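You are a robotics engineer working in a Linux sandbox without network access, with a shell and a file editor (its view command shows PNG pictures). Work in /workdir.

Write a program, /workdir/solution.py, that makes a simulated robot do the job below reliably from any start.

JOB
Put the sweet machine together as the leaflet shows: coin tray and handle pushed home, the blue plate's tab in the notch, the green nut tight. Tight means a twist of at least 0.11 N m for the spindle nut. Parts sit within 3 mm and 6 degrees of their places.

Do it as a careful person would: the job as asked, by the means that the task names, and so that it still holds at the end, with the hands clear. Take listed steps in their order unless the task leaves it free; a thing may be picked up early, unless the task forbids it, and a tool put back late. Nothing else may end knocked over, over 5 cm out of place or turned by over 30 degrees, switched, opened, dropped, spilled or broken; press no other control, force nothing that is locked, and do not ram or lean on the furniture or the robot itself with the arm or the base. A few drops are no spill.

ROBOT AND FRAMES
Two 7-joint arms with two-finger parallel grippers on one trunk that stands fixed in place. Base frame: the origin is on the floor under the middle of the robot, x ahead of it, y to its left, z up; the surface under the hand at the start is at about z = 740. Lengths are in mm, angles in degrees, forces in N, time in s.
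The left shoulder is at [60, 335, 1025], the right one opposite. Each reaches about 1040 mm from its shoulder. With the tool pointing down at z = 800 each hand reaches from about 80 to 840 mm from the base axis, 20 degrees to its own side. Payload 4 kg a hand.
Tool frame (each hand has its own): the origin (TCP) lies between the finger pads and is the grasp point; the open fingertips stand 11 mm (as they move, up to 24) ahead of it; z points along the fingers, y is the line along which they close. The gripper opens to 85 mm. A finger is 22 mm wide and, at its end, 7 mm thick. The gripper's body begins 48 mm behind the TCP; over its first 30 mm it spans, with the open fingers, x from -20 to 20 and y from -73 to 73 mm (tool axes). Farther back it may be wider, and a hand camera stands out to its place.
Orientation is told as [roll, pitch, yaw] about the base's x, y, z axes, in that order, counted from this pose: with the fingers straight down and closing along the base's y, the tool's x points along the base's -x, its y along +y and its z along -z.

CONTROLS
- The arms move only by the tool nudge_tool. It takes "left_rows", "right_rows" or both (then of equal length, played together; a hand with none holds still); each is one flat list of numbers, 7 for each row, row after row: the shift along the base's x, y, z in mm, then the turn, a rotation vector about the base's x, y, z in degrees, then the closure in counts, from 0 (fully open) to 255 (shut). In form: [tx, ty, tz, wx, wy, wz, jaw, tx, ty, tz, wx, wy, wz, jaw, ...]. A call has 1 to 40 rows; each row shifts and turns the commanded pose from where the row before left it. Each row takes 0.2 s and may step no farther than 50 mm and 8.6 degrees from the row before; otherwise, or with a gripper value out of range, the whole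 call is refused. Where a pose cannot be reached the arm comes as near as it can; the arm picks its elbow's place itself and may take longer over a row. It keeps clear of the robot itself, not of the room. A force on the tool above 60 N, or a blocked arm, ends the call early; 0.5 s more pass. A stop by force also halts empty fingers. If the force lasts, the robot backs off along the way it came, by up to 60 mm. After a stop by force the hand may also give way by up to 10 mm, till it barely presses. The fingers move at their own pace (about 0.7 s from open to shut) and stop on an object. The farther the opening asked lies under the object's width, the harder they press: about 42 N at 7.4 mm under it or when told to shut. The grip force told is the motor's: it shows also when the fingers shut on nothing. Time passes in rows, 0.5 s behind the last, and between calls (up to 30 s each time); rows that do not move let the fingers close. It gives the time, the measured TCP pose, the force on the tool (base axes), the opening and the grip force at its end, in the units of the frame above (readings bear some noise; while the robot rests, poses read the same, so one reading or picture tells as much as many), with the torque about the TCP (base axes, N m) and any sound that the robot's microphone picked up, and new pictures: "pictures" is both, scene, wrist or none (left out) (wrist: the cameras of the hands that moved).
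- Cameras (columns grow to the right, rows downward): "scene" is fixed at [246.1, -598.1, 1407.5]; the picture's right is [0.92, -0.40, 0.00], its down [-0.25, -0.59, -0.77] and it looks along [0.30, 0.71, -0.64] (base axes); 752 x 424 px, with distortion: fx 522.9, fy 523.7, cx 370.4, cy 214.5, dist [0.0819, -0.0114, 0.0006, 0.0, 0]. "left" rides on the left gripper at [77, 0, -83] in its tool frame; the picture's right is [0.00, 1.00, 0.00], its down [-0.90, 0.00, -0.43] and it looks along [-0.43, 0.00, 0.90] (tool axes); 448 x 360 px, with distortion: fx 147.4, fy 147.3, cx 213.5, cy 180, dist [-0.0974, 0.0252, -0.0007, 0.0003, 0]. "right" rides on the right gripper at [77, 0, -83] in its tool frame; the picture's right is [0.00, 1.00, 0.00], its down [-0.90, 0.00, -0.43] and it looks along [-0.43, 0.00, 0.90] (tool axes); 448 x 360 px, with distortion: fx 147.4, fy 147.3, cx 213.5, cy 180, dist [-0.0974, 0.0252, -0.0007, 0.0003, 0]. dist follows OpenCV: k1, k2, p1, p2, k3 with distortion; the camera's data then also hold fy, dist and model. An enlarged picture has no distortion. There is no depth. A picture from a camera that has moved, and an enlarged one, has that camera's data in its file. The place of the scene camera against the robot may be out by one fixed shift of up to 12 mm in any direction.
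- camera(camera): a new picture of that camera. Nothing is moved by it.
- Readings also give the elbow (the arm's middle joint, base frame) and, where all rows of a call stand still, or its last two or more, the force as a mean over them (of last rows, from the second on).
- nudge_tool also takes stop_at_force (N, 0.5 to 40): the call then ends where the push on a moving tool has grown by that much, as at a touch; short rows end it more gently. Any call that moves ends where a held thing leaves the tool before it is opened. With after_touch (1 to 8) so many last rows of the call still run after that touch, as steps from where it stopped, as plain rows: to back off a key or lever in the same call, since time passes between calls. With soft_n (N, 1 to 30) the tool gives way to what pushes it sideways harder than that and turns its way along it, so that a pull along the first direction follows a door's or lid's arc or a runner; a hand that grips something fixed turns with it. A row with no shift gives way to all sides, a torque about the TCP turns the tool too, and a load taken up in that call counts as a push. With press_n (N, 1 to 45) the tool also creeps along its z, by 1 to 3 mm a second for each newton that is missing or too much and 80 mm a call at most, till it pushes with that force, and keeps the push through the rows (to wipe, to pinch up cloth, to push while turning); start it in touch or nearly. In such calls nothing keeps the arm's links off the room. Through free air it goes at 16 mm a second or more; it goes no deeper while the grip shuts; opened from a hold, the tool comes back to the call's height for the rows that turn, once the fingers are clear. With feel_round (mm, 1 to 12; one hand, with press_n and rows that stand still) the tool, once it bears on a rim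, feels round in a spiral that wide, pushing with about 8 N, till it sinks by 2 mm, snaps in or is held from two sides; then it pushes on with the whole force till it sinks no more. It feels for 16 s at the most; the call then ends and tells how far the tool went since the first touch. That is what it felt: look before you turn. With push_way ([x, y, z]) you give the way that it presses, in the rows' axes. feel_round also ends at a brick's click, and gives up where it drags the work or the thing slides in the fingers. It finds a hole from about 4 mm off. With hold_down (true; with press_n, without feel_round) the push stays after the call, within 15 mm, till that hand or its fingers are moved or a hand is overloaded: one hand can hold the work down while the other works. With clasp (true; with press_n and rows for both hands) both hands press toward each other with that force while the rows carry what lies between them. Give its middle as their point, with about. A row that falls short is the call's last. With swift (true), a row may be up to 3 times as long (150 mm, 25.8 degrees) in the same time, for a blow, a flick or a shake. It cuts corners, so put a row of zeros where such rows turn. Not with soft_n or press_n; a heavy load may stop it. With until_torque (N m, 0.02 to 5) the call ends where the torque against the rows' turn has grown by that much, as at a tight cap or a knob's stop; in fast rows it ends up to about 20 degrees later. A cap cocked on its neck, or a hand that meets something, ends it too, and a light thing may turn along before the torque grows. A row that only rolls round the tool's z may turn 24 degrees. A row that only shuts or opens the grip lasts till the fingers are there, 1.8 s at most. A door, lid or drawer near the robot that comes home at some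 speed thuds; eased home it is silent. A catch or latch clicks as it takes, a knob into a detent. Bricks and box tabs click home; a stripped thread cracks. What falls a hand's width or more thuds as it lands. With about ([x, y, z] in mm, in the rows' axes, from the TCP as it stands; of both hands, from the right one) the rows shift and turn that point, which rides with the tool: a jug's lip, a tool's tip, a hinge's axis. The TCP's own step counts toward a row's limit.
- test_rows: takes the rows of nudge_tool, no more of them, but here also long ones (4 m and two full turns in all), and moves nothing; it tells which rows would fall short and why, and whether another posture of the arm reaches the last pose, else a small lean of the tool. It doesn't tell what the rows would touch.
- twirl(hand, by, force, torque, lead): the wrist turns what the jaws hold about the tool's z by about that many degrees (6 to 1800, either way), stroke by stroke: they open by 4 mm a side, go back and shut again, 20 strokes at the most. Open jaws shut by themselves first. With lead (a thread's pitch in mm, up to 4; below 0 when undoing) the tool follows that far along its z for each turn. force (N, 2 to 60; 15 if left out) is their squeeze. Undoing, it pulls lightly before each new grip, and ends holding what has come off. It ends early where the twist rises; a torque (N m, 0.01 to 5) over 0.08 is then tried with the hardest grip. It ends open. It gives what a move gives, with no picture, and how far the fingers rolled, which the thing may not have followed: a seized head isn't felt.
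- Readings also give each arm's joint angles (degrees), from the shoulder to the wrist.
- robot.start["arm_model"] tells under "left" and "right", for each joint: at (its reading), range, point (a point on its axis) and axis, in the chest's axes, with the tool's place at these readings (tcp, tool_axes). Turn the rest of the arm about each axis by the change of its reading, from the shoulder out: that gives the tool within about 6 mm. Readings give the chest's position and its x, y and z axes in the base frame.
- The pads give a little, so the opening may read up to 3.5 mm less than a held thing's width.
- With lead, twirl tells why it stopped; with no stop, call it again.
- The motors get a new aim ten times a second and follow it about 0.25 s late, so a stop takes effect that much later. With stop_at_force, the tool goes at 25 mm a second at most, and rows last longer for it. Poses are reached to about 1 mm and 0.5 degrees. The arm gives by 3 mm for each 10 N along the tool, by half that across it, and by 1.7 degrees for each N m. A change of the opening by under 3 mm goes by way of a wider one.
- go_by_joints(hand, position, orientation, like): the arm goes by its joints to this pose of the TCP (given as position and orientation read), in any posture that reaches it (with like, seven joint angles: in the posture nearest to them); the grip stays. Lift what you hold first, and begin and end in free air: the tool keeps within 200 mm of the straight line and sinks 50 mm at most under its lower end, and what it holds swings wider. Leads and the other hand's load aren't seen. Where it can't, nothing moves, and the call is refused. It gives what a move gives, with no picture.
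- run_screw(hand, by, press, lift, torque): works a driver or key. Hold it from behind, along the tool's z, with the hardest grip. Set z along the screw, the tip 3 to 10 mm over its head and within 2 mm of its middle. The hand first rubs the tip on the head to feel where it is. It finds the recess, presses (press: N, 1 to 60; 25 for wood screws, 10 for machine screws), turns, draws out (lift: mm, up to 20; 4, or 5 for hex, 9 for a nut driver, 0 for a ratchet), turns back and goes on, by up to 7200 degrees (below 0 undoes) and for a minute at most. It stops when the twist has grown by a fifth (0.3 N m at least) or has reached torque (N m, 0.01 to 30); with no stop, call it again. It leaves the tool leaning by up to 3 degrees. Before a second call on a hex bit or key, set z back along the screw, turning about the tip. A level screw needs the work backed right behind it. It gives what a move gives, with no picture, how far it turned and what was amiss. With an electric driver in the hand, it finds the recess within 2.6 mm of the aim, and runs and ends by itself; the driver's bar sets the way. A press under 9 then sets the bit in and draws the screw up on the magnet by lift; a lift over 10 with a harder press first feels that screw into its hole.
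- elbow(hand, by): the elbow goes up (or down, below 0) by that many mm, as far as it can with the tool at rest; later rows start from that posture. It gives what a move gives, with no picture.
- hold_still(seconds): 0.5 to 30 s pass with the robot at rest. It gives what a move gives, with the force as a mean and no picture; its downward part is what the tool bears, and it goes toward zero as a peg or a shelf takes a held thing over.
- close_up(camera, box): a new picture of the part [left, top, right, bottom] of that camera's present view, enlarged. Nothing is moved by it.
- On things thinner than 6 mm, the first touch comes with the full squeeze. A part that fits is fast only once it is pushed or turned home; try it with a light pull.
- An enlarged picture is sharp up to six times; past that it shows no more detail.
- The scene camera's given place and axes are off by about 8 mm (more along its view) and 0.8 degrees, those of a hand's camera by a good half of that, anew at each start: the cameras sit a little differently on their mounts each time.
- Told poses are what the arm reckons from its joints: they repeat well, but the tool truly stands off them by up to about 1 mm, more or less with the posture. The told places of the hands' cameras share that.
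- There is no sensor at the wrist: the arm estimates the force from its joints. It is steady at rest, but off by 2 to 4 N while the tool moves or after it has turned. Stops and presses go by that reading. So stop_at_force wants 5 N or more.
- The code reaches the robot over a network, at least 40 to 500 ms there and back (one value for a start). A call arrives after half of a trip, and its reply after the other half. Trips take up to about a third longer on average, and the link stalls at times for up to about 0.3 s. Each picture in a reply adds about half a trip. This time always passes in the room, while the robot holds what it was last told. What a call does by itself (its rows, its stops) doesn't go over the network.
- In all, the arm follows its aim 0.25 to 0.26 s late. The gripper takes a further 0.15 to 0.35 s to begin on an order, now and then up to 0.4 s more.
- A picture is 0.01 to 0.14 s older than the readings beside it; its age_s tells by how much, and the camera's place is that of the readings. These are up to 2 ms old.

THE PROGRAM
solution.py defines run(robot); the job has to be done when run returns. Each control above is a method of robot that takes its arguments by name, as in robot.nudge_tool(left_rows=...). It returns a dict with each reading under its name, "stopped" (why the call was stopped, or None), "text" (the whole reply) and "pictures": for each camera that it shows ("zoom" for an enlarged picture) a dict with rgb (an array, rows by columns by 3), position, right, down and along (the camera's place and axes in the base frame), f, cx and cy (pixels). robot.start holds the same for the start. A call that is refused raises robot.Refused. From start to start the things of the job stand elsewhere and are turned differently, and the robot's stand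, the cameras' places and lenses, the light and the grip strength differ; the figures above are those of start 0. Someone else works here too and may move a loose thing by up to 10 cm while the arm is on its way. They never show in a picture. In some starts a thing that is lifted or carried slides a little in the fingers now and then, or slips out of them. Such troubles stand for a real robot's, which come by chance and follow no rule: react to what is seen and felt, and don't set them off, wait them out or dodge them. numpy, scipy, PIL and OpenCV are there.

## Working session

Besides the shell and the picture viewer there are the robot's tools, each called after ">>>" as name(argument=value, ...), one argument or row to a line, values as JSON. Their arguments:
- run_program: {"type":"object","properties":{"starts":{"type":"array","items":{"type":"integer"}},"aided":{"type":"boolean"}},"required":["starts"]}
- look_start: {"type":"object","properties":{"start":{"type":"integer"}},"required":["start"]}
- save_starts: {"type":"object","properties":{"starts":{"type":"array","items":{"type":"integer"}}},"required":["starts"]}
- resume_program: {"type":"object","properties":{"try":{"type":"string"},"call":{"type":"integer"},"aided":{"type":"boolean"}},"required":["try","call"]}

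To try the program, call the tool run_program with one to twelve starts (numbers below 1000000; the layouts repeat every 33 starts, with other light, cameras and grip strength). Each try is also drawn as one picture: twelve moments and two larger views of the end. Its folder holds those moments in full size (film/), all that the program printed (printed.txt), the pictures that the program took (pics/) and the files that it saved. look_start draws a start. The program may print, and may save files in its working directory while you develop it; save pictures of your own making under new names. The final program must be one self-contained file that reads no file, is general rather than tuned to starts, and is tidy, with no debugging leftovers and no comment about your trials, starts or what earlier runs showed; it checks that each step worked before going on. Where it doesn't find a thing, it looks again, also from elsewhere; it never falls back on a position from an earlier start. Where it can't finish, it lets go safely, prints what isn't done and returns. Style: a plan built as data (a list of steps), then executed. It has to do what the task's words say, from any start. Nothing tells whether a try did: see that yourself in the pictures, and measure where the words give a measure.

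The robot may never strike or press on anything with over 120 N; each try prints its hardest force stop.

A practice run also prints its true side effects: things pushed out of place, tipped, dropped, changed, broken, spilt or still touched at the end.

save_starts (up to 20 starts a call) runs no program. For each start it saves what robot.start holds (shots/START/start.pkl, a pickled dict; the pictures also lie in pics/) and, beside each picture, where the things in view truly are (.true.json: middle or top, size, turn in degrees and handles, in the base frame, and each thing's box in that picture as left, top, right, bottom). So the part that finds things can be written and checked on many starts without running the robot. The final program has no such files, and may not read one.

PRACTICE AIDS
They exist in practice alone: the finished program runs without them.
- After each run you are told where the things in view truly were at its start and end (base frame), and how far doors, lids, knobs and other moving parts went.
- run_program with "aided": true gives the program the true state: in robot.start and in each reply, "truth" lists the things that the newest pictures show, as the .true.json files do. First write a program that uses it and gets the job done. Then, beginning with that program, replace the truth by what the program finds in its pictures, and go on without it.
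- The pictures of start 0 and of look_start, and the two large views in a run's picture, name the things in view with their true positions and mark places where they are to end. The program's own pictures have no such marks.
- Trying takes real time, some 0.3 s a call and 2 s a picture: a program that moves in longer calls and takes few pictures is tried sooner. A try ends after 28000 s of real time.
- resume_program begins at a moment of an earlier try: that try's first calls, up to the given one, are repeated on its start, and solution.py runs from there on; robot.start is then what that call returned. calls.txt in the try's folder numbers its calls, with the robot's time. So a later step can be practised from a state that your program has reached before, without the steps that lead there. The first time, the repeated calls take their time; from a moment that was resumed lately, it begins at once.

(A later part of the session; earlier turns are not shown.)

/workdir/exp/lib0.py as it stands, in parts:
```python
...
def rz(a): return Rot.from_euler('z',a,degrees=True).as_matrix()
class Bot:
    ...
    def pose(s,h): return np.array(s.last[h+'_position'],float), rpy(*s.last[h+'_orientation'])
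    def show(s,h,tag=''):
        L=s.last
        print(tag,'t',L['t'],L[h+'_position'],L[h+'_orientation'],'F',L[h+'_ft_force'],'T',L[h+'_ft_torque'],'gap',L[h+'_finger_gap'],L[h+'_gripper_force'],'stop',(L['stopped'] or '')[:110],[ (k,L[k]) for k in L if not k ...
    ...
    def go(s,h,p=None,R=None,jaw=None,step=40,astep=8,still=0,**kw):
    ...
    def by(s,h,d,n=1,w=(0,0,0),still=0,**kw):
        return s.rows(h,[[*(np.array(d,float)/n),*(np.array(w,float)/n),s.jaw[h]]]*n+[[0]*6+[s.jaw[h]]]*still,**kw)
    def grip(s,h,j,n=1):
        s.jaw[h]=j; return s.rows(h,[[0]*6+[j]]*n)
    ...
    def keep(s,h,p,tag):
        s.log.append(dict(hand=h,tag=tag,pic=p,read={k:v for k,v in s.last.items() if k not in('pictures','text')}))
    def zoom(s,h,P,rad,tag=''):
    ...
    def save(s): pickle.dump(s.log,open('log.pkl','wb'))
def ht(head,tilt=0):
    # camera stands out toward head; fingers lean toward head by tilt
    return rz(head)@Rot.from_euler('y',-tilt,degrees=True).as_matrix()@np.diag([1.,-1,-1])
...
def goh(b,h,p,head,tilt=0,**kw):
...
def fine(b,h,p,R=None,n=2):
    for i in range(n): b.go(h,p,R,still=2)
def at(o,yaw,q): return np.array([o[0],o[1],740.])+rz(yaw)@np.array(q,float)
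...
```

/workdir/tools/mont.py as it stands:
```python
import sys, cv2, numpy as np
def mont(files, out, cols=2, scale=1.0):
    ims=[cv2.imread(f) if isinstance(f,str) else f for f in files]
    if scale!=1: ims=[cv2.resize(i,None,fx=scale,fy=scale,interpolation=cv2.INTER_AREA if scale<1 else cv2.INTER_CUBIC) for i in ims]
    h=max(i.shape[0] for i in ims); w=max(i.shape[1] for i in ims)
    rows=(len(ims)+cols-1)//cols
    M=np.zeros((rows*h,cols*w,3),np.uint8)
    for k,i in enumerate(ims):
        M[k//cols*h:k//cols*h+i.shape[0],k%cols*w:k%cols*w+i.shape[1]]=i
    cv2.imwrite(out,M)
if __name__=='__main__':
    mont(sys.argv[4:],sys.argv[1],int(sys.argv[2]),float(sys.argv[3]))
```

```bash
cd /workdir && cat > exp/e15.py <<'EOF'
def run(robot):
    b=Bot(robot); t0=time.time()
    h='right'
    b.go('left',[350,420,1100])
    def base():
        t=[t for t in robot.camera(camera='scene')['truth'] if t['name']=='sweet machine base'][0]; p=np.array(t['centre'])+rz(t['yaw'])@[0,9,0]; print('   BASE',p.round(1),t['yaw'],t['tilt']); return p[:2]
    B=np.array((617.15,-18.4)); b.jaw[h]=30
    goh(b,h,at(B,0,[-15,-24.85,190]),0,20); fine(b,h,at(B,0,[-5,-24.85,129]),ht(0,20)); b.grip(h,255); b.show(h,'grip'); base(); b.zoom('scene',[*B,860],90); b.zoom(h,[*B,860],90)
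    b.by(h,[-25,0,0],n=8); b.show(h,'drag'); base()
    b.by(h,[0,0,3],n=2); b.by(h,[-25,0,0],n=8); b.show(h,'drag lifted'); B=base(); b.by(h,[4,0,-3],n=2)
    b.grip(h,30); B=base(); b.by(h,[0,0,50],n=3)
    goh(b,h,at(B,0,[0,-24.85,190]),0,0); fine(b,h,at(B,0,[0,-24.85,128]),ht(0,0)); b.grip(h,255); b.show(h,'grip'); base()
    for i in range(3):
        b.by(h,[0,0,0],w=[0,0,30],n=8,about=[*(B-b.pose(h)[0][:2]),0]); b.show(h,'turn'); base()
    b.zoom('scene',[*B,860],90)
    b.by(h,[0,0,3],n=2)
    for i in range(3):
        b.by(h,[0,0,0],w=[0,0,-30],n=8,about=[*(B-b.pose(h)[0][:2]),0]); b.show(h,'turn lifted'); base()
    b.by(h,[0,25,0],n=8); b.show(h,'side lifted'); base()
    b.by(h,[50,0,0],n=8); b.show(h,'away lifted'); base()
    b.by(h,[0,0,-3],n=2); b.by(h,[0,-25,0],n=8); b.show(h,'side'); base()
    b.by(h,[-70,0,3],n=14); b.show(h,'near'); base()
    for i in range(6):
        b.by(h,[0,0,3],still=2); b.show(h,'lift')
    base()
EOF
cat exp/lib0.py exp/e15.py > solution.py
```

```text
(no output)
```

>>> run_program(
  starts=[0],
  aided=true,
)

```text
start 0: the program ran to its end; ended at 64 s after 52 calls; force stops 0; side effects: sweets base is still touched; picture: runs/021_start0/film.png
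truly, at the start (base frame, mm): sweet machine base middle [608.0, -18.0, 813.0], turned -98.0 degrees; coin tray middle [410.0, -74.0, 753.0], turned -112.0 degrees; wing handle middle [452.0, 34.0, 748.0], turned -26.0 degrees; drive gear middle [385.0, 124.0, 749.0], turned -126.0 degrees; pocket wheel middle [512.0, 133.0, 751.0], turned -75.0 degrees; cover plate middle [510.0, -204.0, 747.0], turned -109.0 degrees; sweet machine globe middle [656.0, 162.0, 790.0], turned -91.0 degrees; sweet machine lid middle [636.0, -172.0, 761.0], turned -178.0 degrees; spindle nut middle [427.0, -208.0, 748.0], turned -76.0 degrees; square post middle [540.0, 280.0, 841.0], turned -90.0 degrees; square post middle [620.0, 280.0, 841.0], turned -90.0 degrees; brass thumb nut middle [435.0, 250.0, 748.0], turned 90.0 degrees; brass thumb nut middle [400.0, 310.0, 748.0], turned 90.0 degrees; post block middle [580.0, 280.0, 754.0], turned -90.0 degrees; small soy sauce bottle middle [585.0, -360.0, 801.0], turned 3.0 degrees; peg hook middle [467.0, 451.0, 769.0], turned -90.0 degrees
truly, at the end (base frame, mm): sweet machine base middle [584.0, 1.0, 819.0], turned -96.0 degrees; coin tray middle [410.0, -74.0, 753.0], turned -112.0 degrees; wing handle middle [452.0, 34.0, 748.0], turned -26.0 degrees; drive gear middle [385.0, 124.0, 749.0], turned -126.0 degrees; pocket wheel middle [512.0, 133.0, 751.0], turned -75.0 degrees; cover plate middle [510.0, -204.0, 747.0], turned -109.0 degrees; sweet machine globe middle [656.0, 162.0, 790.0], turned -91.0 degrees; sweet machine lid middle [636.0, -172.0, 761.0], turned -178.0 degrees; spindle nut middle [427.0, -208.0, 748.0], turned -76.0 degrees; sweet machine leaflet middle [849.0, -16.0, 953.0], turned -90.0 degrees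; small soy sauce bottle middle [585.0, -360.0, 801.0], turned 3.0 degrees; square post middle [620.0, 280.0, 841.0], turned -90.0 degrees; small fish sauce bottle middle [660.0, -360.0, 801.0], turned 10.0 degrees; square post middle [540.0, 280.0, 841.0], turned -90.0 degrees; post block middle [580.0, 280.0, 754.0], turned -90.0 degrees; peg hook middle [467.0, 451.0, 769.0], turned -90.0 degrees
.7 stop  []
   BASE [610. -12. 813.] -90.0 0
turn t 33.2 [622.6, -34.8, 866.5] [-0.1, 0.1, -151.4] F [-4.5, 1.0, -2.4] T [0.05, -0.92, -0.86] gap 58.0 41.5 stop  []
   BASE [612.7 -11.5 813. ] -74.0 0
turn t 35.4 [632.1, -23.8, 866.6] [-0.1, -0.3, -120.9] F [-0.5, 1.9, -1.4] T [0.18, -0.06, -0.39] gap 58.0 41.4 stop  []
   BASE [613.6  -6.2 813. ] -58.0 0
turn t 37.6 [635.6, -10.8, 866.0] [0.1, 0.0, -90.8] F [-0.5, 4.6, -2.0] T [-0.17, -0.98, -0.38] gap 58.3 41.7 stop  []
   BASE [6.11e+02 5.00e-01 8.13e+02] -34.0 0
turn lifted t 40.8 [632.3, -24.5, 867.9] [-0.2, -0.2, -119.7] F [-2.7, 6.3, -8.1] T [-0.4, -0.78, 0.28] gap 57.1 41.6 stop  []
   BASE [616.1  -3.5 813. ] -52.0 0
turn lifted t 43.2 [623.6, -33.8, 869.1] [-0.2, -0.1, -149.5] F [-3.3, 6.0, -4.5] T [-0.64, -0.73, 0.16] gap 57.6 42.1 stop  []
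   BASE [620.9  -6.4 813. ] -80.0 0
turn lifted t 46.2 [616.1, -57.2, 873.7] [0.6, 0.0, 178.7] F [0.1, -6.8, -3.1] T [-0.4, -0.51, -0.56] gap 7.6 21.8 stop stopped in row 8 (right hand): the held thing left the tool; the commanded pose is now the measured one []
   BASE [625.7  -7.5 814. ] -106.0 1
side lifted t 48.5 [615.9, -29.9, 873.1] [0.7, 0.0, 178.8] F [-1.3, -5.3, -2.2] T [-0.34, -0.94, -0.34] gap 5.2 40.4 stop  []
   BASE [617.9  20.7 813. ] -98.0 1
away lifted t 50.7 [656.5, -22.5, 874.7] [0.3, -1.3, -179.6] F [-15.5, -2.2, 0.2] T [-0.1, -0.38, 0.29] gap 6.0 41.3 stop  []
   BASE [648.  27. 817.] -90.0 4
side t 53.9 [660.5, -40.0, 871.8] [-0.5, 0.0, 179.9] F [-5.1, 12.3, -1.2] T [-0.38, -0.82, -0.14] gap 5.2 40.7 stop  []
   BASE [661.   11.1 813. ] -96.0 0
near t 57.3 [597.8, -48.6, 873.1] [0.0, 0.4, 178.3] F [5.4, 3.5, -4.7] T [-0.09, -0.87, -0.69] gap 5.2 40.1 stop  []
   BASE [600.9   2.7 814. ] -98.0 1
lift t 58.5 [597.1, -49.0, 873.0] [0.1, 0.5, 178.2] F [4.6, 4.3, -8.2] T [-0.22, -0.89, -0.77] gap 5.2 40.6 stop  []
lift t 59.6 [594.7, -49.4, 873.4] [0.3, 0.1, 178.2] F [3.8, 2.9, -12.8] T [-0.1, -0.71, -0.8] gap 5.2 40.7 stop  []
lift t 60.8 [593.6, -48.8, 874.1] [0.4, -0.2, 178.5] F [0.6, 3.1, -14.4] T [-0.06, -0.85, -0.76] gap 5.2 40.7 stop  []
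lift t 61.9 [592.0, -46.9, 877.7] [0.8, -0.4, 179.2] F [-1.1, 4.8, -18.6] T [-0.45, -0.81, -0.65] gap 5.2 40.5 stop  []
lift t 63.1 [592.2, -46.1, 879.4] [0.7, -0.5, 179.3] F [-2.3, 6.3, -19.3] T [-0.57, -0.82, -0.56] gap 5.5 40.8 stop  []
lift t 64.2 [592.1, -46.6, 882.9] [0.7, -0.7, 179.5] F [-4.9, 4.3, -17.3] T [-0.35, -0.97, -0.37] gap 5.5 41.3 stop  []
   BASE [5.93e+02 1.00e-01 8.19e+02] -96.0 6
```

```bash
cd /workdir && cut -c1-160 runs/021_start0/printed.txt | head -22;  python3 tools/mont.py tmp/a.png 3 .8 runs/021_start0/pics/*zoom*.png
```

```text
grip t 14.7 [612.4, -43.5, 868.9] [0.0, 19.9, 179.5] F [-5.7, 2.0, -1.3] T [0.19, -0.89, -0.11] gap 58.0 41.9 stop  []
   BASE [616.9 -19.1 813. ] -97.0 0
drag t 17.1 [594.9, -40.5, 875.8] [0.3, 21.3, -179.9] F [9.8, 6.5, 1.0] T [-0.48, -0.85, -0.36] gap 58.0 41.3 stop  []
   BASE [606.  -15.9 819. ] -96.0 8
drag lifted t 20.2 [568.9, -36.0, 880.1] [-0.5, 21.5, -179.8] F [7.0, 8.8, 3.6] T [0.04, -0.96, -0.29] gap 57.1 37.9 stop  []
   BASE [588. -11. 824.] -90.0 16
   BASE [610. -12. 813.] -90.0 0
grip t 30.9 [610.2, -36.2, 868.4] [-0.2, 0.1, 179.8] F [-2.6, 8.3, -0.4] T [-0.47, -1.06, 0.22] gap 57.1 41.7 stop  []
   BASE [610. -12. 813.] -90.0 0
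turn t 33.2 [622.6, -34.8, 866.5] [-0.1, 0.1, -151.4] F [-4.5, 1.0, -2.4] T [0.05, -0.92, -0.86] gap 58.0 41.5 stop  []
   BASE [612.7 -11.5 813. ] -74.0 0
turn t 35.4 [632.1, -23.8, 866.6] [-0.1, -0.3, -120.9] F [-0.5, 1.9, -1.4] T [0.18, -0.06, -0.39] gap 58.0 41.4 stop  []
   BASE [613.6  -6.2 813. ] -58.0 0
turn t 37.6 [635.6, -10.8, 866.0] [0.1, 0.0, -90.8] F [-0.5, 4.6, -2.0] T [-0.17, -0.98, -0.38] gap 58.3 41.7 stop  []
   BASE [6.11e+02 5.00e-01 8.13e+02] -34.0 0
turn lifted t 40.8 [632.3, -24.5, 867.9] [-0.2, -0.2, -119.7] F [-2.7, 6.3, -8.1] T [-0.4, -0.78, 0.28] gap 57.1 41.6 stop  []
   BASE [616.1  -3.5 813. ] -52.0 0
turn lifted t 43.2 [623.6, -33.8, 869.1] [-0.2, -0.1, -149.5] F [-3.3, 6.0, -4.5] T [-0.64, -0.73, 0.16] gap 57.6 42.1 stop  []
   BASE [620.9  -6.4 813. ] -80.0 0
turn lifted t 46.2 [616.1, -57.2, 873.7] [0.6, 0.0, 178.7] F [0.1, -6.8, -3.1] T [-0.4, -0.51, -0.56] gap 7.6 21.8 stop stopped in row 8 (right hand): the held 
   BASE [625.7  -7.5 814. ] -106.0 1
side lifted t 48.5 [615.9, -29.9, 873.1] [0.7, 0.0, 178.8] F [-1.3, -5.3, -2.2] T [-0.34, -0.94, -0.34] gap 5.2 40.4 stop  []
```

View /workdir/tmp/a.png

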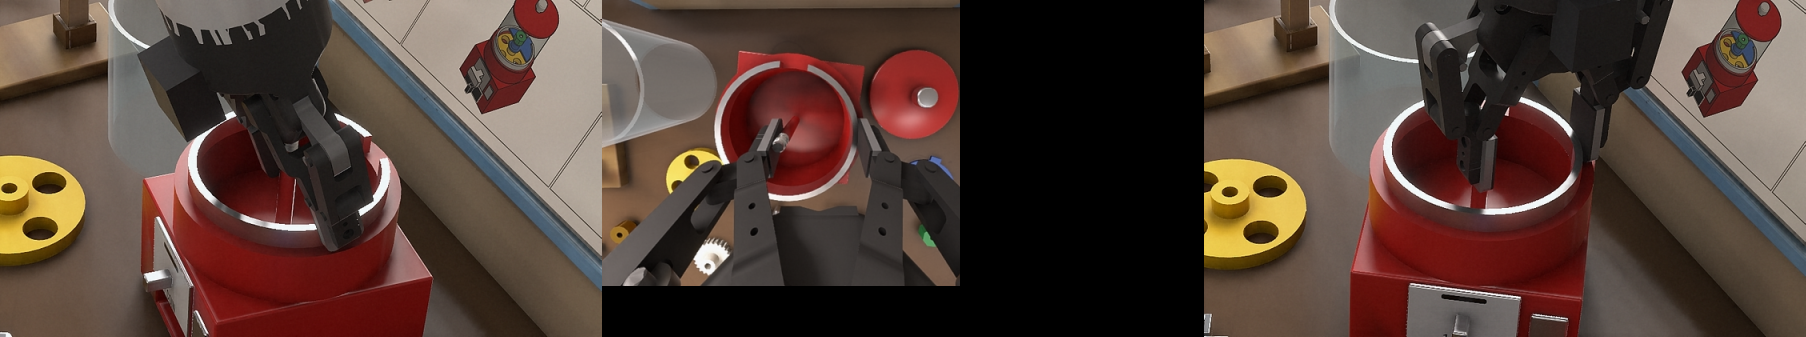

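```bash
cd /workdir && cat > exp/e15.py <<'EOF'
def run(robot):
    b=Bot(robot); t0=time.time()
    h='right'
    b.go('left',[350,420,1100])
    def base():
        t=[t for t in robot.camera(camera='scene')['truth'] if t['name']=='sweet machine base'][0]; p=np.array(t['centre'])+rz(t['yaw'])@[0,9,0]; print('   BASE',p.round(1).tolist(),t['yaw'],t['tilt']); return p[:2]
    B=np.array((617.15,-18.4)); b.jaw[h]=160
    goh(b,h,at(B,0,[-15,-55,190]),0,20); fine(b,h,at(B,0,[-4,-55,106]),ht(0,20)); b.grip(h,255); b.show(h,'grip'); base(); b.zoom('scene',[*B,860],90); b.zoom(h,[*B,860],90)
    b.by(h,[-25,0,0],n=8); b.show(h,'drag'); base()
    b.by(h,[0,0,3],n=2); b.by(h,[-25,0,0],n=8); b.show(h,'drag lifted'); B=base()
    b.by(h,[40,0,0],n=8); b.show(h,'back lifted'); b.by(h,[-3,0,-3],n=2)
    b.grip(h,160); B=base(); b.by(h,[0,0,50],n=3)
    goh(b,h,at(B,0,[0,-55,190]),0,0); fine(b,h,at(B,0,[0,-55,106]),ht(0,0)); b.grip(h,255); b.show(h,'grip'); base()
    for i in range(3):
        b.by(h,[0,0,0],w=[0,0,-30],n=8,about=[*(B-b.pose(h)[0][:2]),0]); b.show(h,'turn'); base()
    b.zoom('scene',[*B,860],90)
    b.by(h,[-25,0,0],n=8); b.show(h,'radial drag'); base()
    b.by(h,[0,0,3],n=2)
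    b.by(h,[-20,0,0],n=8); b.show(h,'radial lifted'); base()
    b.by(h,[45,0,0],n=8); b.show(h,'away lifted'); base()
    for i in range(3):
        b.by(h,[0,0,0],w=[0,0,30],n=8,about=[*(B-b.pose(h)[0][:2]),0]); b.show(h,'turn lifted'); base()
    b.by(h,[0,0,3],n=2)
    for i in range(3):
        b.by(h,[0,0,0],w=[0,0,-50],n=10,about=[*(B-b.pose(h)[0][:2]),0]); b.show(h,'turn lifted more'); base()
EOF
cat exp/lib0.py exp/e15.py > solution.py
```

```text
(no output)
```

>>> run_program(
  starts=[0],
  aided=true,
)

```text
start 0: the program ran to its end; ended at 62 s after 50 calls; force stops 0; side effects: sweets base is still touched; picture: runs/022_start0/film.png
truly, at the start (base frame, mm): sweet machine base middle [608.0, -18.0, 813.0], turned -98.0 degrees; coin tray middle [410.0, -74.0, 753.0], turned -112.0 degrees; wing handle middle [452.0, 34.0, 748.0], turned -26.0 degrees; drive gear middle [385.0, 124.0, 749.0], turned -126.0 degrees; pocket wheel middle [512.0, 133.0, 751.0], turned -75.0 degrees; cover plate middle [510.0, -204.0, 747.0], turned -109.0 degrees; sweet machine globe middle [656.0, 162.0, 790.0], turned -91.0 degrees; sweet machine lid middle [636.0, -172.0, 761.0], turned -178.0 degrees; spindle nut middle [427.0, -208.0, 748.0], turned -76.0 degrees; square post middle [540.0, 280.0, 841.0], turned -90.0 degrees; square post middle [620.0, 280.0, 841.0], turned -90.0 degrees; brass thumb nut middle [435.0, 250.0, 748.0], turned 90.0 degrees; brass thumb nut middle [400.0, 310.0, 748.0], turned 90.0 degrees; post block middle [580.0, 280.0, 754.0], turned -90.0 degrees; small soy sauce bottle middle [585.0, -360.0, 801.0], turned 3.0 degrees; peg hook middle [467.0, 451.0, 769.0], turned -90.0 degrees
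truly, at the end (base frame, mm): sweet machine base middle [611.0, -10.0, 813.0], turned 132.0 degrees; coin tray middle [410.0, -74.0, 753.0], turned -112.0 degrees; wing handle middle [452.0, 34.0, 748.0], turned -26.0 degrees; drive gear middle [385.0, 124.0, 749.0], turned -126.0 degrees; pocket wheel middle [512.0, 133.0, 751.0], turned -75.0 degrees; cover plate middle [510.0, -204.0, 747.0], turned -109.0 degrees; sweet machine globe middle [656.0, 162.0, 790.0], turned -91.0 degrees; sweet machine lid middle [636.0, -172.0, 761.0], turned -178.0 degrees; spindle nut middle [427.0, -208.0, 748.0], turned -76.0 degrees; square post middle [540.0, 280.0, 841.0], turned -90.0 degrees; square post middle [620.0, 280.0, 841.0], turned -90.0 degrees; post block middle [580.0, 280.0, 754.0], turned -90.0 degrees; sweet machine leaflet middle [849.0, -16.0, 953.0], turned -90.0 degrees; brass thumb nut middle [435.0, 250.0, 748.0], turned 90.0 degrees; brass thumb nut middle [400.0, 310.0, 748.0], turned 90.0 degrees; peg hook middle [467.0, 451.0, 769.0], turned -90.0 degrees
.8 41.8 stop  []
   BASE [596.9, -22.1, 813.0] -97.0 0
drag lifted t 19.6 [567.4, -76.1, 846.3] [1.0, 19.4, 179.5] F [4.5, 3.9, -3.8] T [-0.64, -0.32, -0.76] gap 12.8 41.9 stop  []
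   BASE [570.9, -22.1, 813.0] -97.0 0
back lifted t 21.9 [598.4, -73.0, 845.9] [0.8, 18.8, -179.0] F [-15.9, 1.9, 4.9] T [-0.46, -0.63, -0.03] gap 12.8 42.0 stop  []
   BASE [600.0, -18.9, 813.0] -96.0 0
grip t 31.6 [599.7, -73.5, 845.8] [0.0, -0.1, 179.6] F [-6.1, 4.7, -1.8] T [-0.11, -0.76, -0.37] gap 12.4 42.1 stop  []
   BASE [600.0, -18.9, 813.0] -96.0 0
turn t 33.8 [572.9, -66.8, 846.0] [0.0, 0.0, 151.2] F [-2.4, 0.9, -0.2] T [-0.03, -0.53, 0.33] gap 13.2 41.9 stop  []
   BASE [595.9, -17.2, 813.0] -118.0 0
turn t 36.0 [551.4, -46.0, 845.2] [-0.1, 0.5, 121.1] F [-2.8, -0.9, -2.8] T [0.18, -0.56, 0.44] gap 14.8 41.4 stop  []
   BASE [592.0, -10.7, 813.0] -138.0 0
turn t 38.4 [545.6, -18.0, 845.4] [-0.1, -0.1, 91.0] F [-4.8, 0.7, -1.2] T [0.1, -0.58, 0.46] gap 13.7 41.2 stop  []
   BASE [598.9, -9.8, 813.0] -168.0 0
radial drag t 40.6 [525.4, -20.1, 845.7] [-0.1, -0.1, 89.8] F [7.0, 3.7, -1.8] T [0.07, -0.13, -0.05] gap 12.4 41.6 stop  []
   BASE [579.6, -20.0, 813.0] -176.0 0
radial lifted t 43.8 [504.7, -21.0, 845.9] [0.1, 0.0, 89.6] F [8.6, 3.2, -6.1] T [-0.02, 0.21, -0.05] gap 12.4 41.7 stop  []
   BASE [559.6, -21.0, 813.0] -176.0 0
away lifted t 46.0 [539.1, -17.1, 846.4] [0.6, 0.2, 90.2] F [-14.5, 1.3, -2.5] T [0.09, -0.79, -0.08] gap 12.4 42.0 stop  []
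   BASE [593.8, -17.0, 813.0] -175.0 0
turn lifted t 48.2 [553.6, -49.6, 846.6] [0.1, 0.1, 119.3] F [-2.0, 3.8, -7.1] T [-0.22, -0.62, -0.56] gap 12.4 41.9 stop  []
   BASE [601.9, -23.5, 813.0] -147.0 0
turn lifted t 50.5 [574.9, -68.6, 847.4] [0.0, 0.0, 149.0] F [-1.5, 2.8, -5.7] T [-0.15, -0.79, -0.79] gap 13.2 41.6 stop  []
   BASE [605.7, -23.6, 813.0] -121.0 0
turn lifted t 52.7 [603.0, -75.0, 848.0] [0.0, 0.1, 179.1] F [-6.3, 3.2, -4.8] T [-0.4, -1.1, -0.75] gap 14.8 41.5 stop  []
   BASE [612.9, -22.4, 813.0] -99.0 0
turn lifted more t 56.2 [558.1, -55.8, 848.9] [0.1, -0.3, 130.8] F [-3.8, 5.1, -10.1] T [0.05, -0.4, 0.28] gap 13.9 41.4 stop  []
   BASE [594.8, -15.9, 813.0] -131.0 0
turn lifted more t 58.9 [546.1, -9.7, 849.8] [0.1, -0.1, 80.7] F [0.0, 5.2, -10.6] T [-0.12, -0.65, 0.41] gap 13.9 41.9 stop  []
   BASE [599.3, -10.0, 813.0] -178.0 0
turn lifted more t 61.5 [572.1, 26.9, 851.0] [-0.2, 0.0, 30.7] F [-0.6, 0.7, -2.7] T [0.13, -0.48, 0.16] gap 12.8 41.7 stop  []
   BASE [604.3, -16.0, 813.0] 132.0 0
```

```bash
cd /workdir && cut -c1-160 runs/022_start0/printed.txt | head -18;  python3 tools/mont.py tmp/a.png 3 .8 runs/022_start0/pics/*zoom*.png
```

```text
grip t 14.1 [613.4, -72.9, 845.8] [0.8, 19.5, 179.7] F [-2.1, 6.5, -0.3] T [-0.58, -0.83, -0.71] gap 13.2 41.3 stop  []
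   BASE [616.9, -19.1, 813.0] -97.0 0
drag t 16.5 [593.5, -75.8, 846.1] [0.9, 19.5, 179.4] F [4.0, 3.4, -2.6] T [-0.4, -0.7, -0.53] gap 12.8 41.8 stop  []
   BASE [596.9, -22.1, 813.0] -97.0 0
drag lifted t 19.6 [567.4, -76.1, 846.3] [1.0, 19.4, 179.5] F [4.5, 3.9, -3.8] T [-0.64, -0.32, -0.76] gap 12.8 41.9 stop  []
   BASE [570.9, -22.1, 813.0] -97.0 0
back lifted t 21.9 [598.4, -73.0, 845.9] [0.8, 18.8, -179.0] F [-15.9, 1.9, 4.9] T [-0.46, -0.63, -0.03] gap 12.8 42.0 stop  []
   BASE [600.0, -18.9, 813.0] -96.0 0
grip t 31.6 [599.7, -73.5, 845.8] [0.0, -0.1, 179.6] F [-6.1, 4.7, -1.8] T [-0.11, -0.76, -0.37] gap 12.4 42.1 stop  []
   BASE [600.0, -18.9, 813.0] -96.0 0
turn t 33.8 [572.9, -66.8, 846.0] [0.0, 0.0, 151.2] F [-2.4, 0.9, -0.2] T [-0.03, -0.53, 0.33] gap 13.2 41.9 stop  []
   BASE [595.9, -17.2, 813.0] -118.0 0
turn t 36.0 [551.4, -46.0, 845.2] [-0.1, 0.5, 121.1] F [-2.8, -0.9, -2.8] T [0.18, -0.56, 0.44] gap 14.8 41.4 stop  []
   BASE [592.0, -10.7, 813.0] -138.0 0
turn t 38.4 [545.6, -18.0, 845.4] [-0.1, -0.1, 91.0] F [-4.8, 0.7, -1.2] T [0.1, -0.58, 0.46] gap 13.7 41.2 stop  []
   BASE [598.9, -9.8, 813.0] -168.0 0
radial drag t 40.6 [525.4, -20.1, 845.7] [-0.1, -0.1, 89.8] F [7.0, 3.7, -1.8] T [0.07, -0.13, -0.05] gap 12.4 41.6 stop  []
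   BASE [579.6, -20.0, 813.0] -176.0 0
```

View /workdir/tmp/a.png

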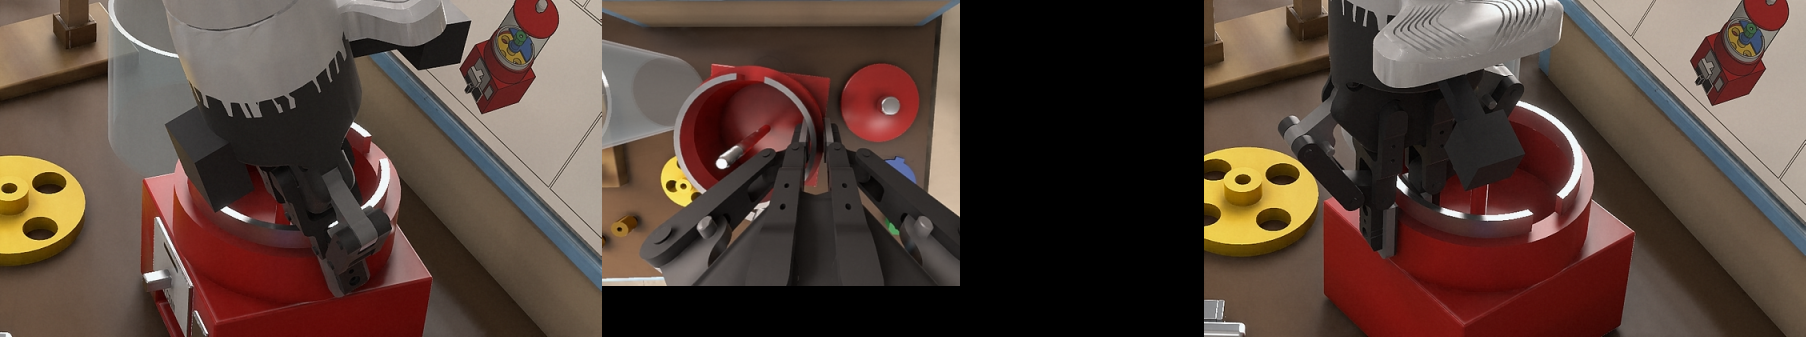

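```bash
cd /workdir && cat > exp/e16.py <<'EOF'
names=['sweet machine base','coin tray','wing handle','drive gear','pocket wheel','cover plate','spindle nut','sweet machine globe','sweet machine lid']
def run(robot):
    b=Bot(robot); t0=time.time()
    print(b.last['left_joint angles'],b.last['right_joint angles'])
    goh(b,'left',[330,430,1090],0); b.show('left')
    for h,s in (('right',-1),('left',1)):
        goh(b,h,[480,30+150*s,1070],0,8); b.show(h); print(b.last[h+'_joint angles'])
        r=robot.close_up(camera=h,box=[68,0,358,233]); b.keep(h,r['pictures']['zoom'],'wide'); T={t['name']:t for t in robot.camera(camera=h)['truth']}; b.log[-1]['truth']=T
        for n in names:
            if n in T and (T[n]['centre'][1]-30)*s>-30: b.zoom(h,T[n]['centre'],max(T[n]['size'])*.6+15,n)
        t1=time.time(); r=robot.test_rows(**{h+'_rows':[0,0,-200,0,0,0,0]+[0,0,0,0,0,-40*s,0]*3+[100,0,0,0,0,0,0]}); print(time.time()-t1,{k:v for k,v in r.items() if k not in('truth','text')})
        t1=time.time(); r=robot.test_rows(**{h+'_rows':[0,0,-200,0,0,0,0]+[0,0,0,0,0,60*s,0]*4+[400,0,0,0,0,0,0]}); print(time.time()-t1,{k:v for k,v in r.items() if k not in('truth','text')})
        if s<0: goh(b,h,[330,430*s,1090],0)
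    b.save(); print(time.time()-t0)
EOF
cat exp/lib0.py exp/e16.py > solution.py
```

```text
(no output)
```

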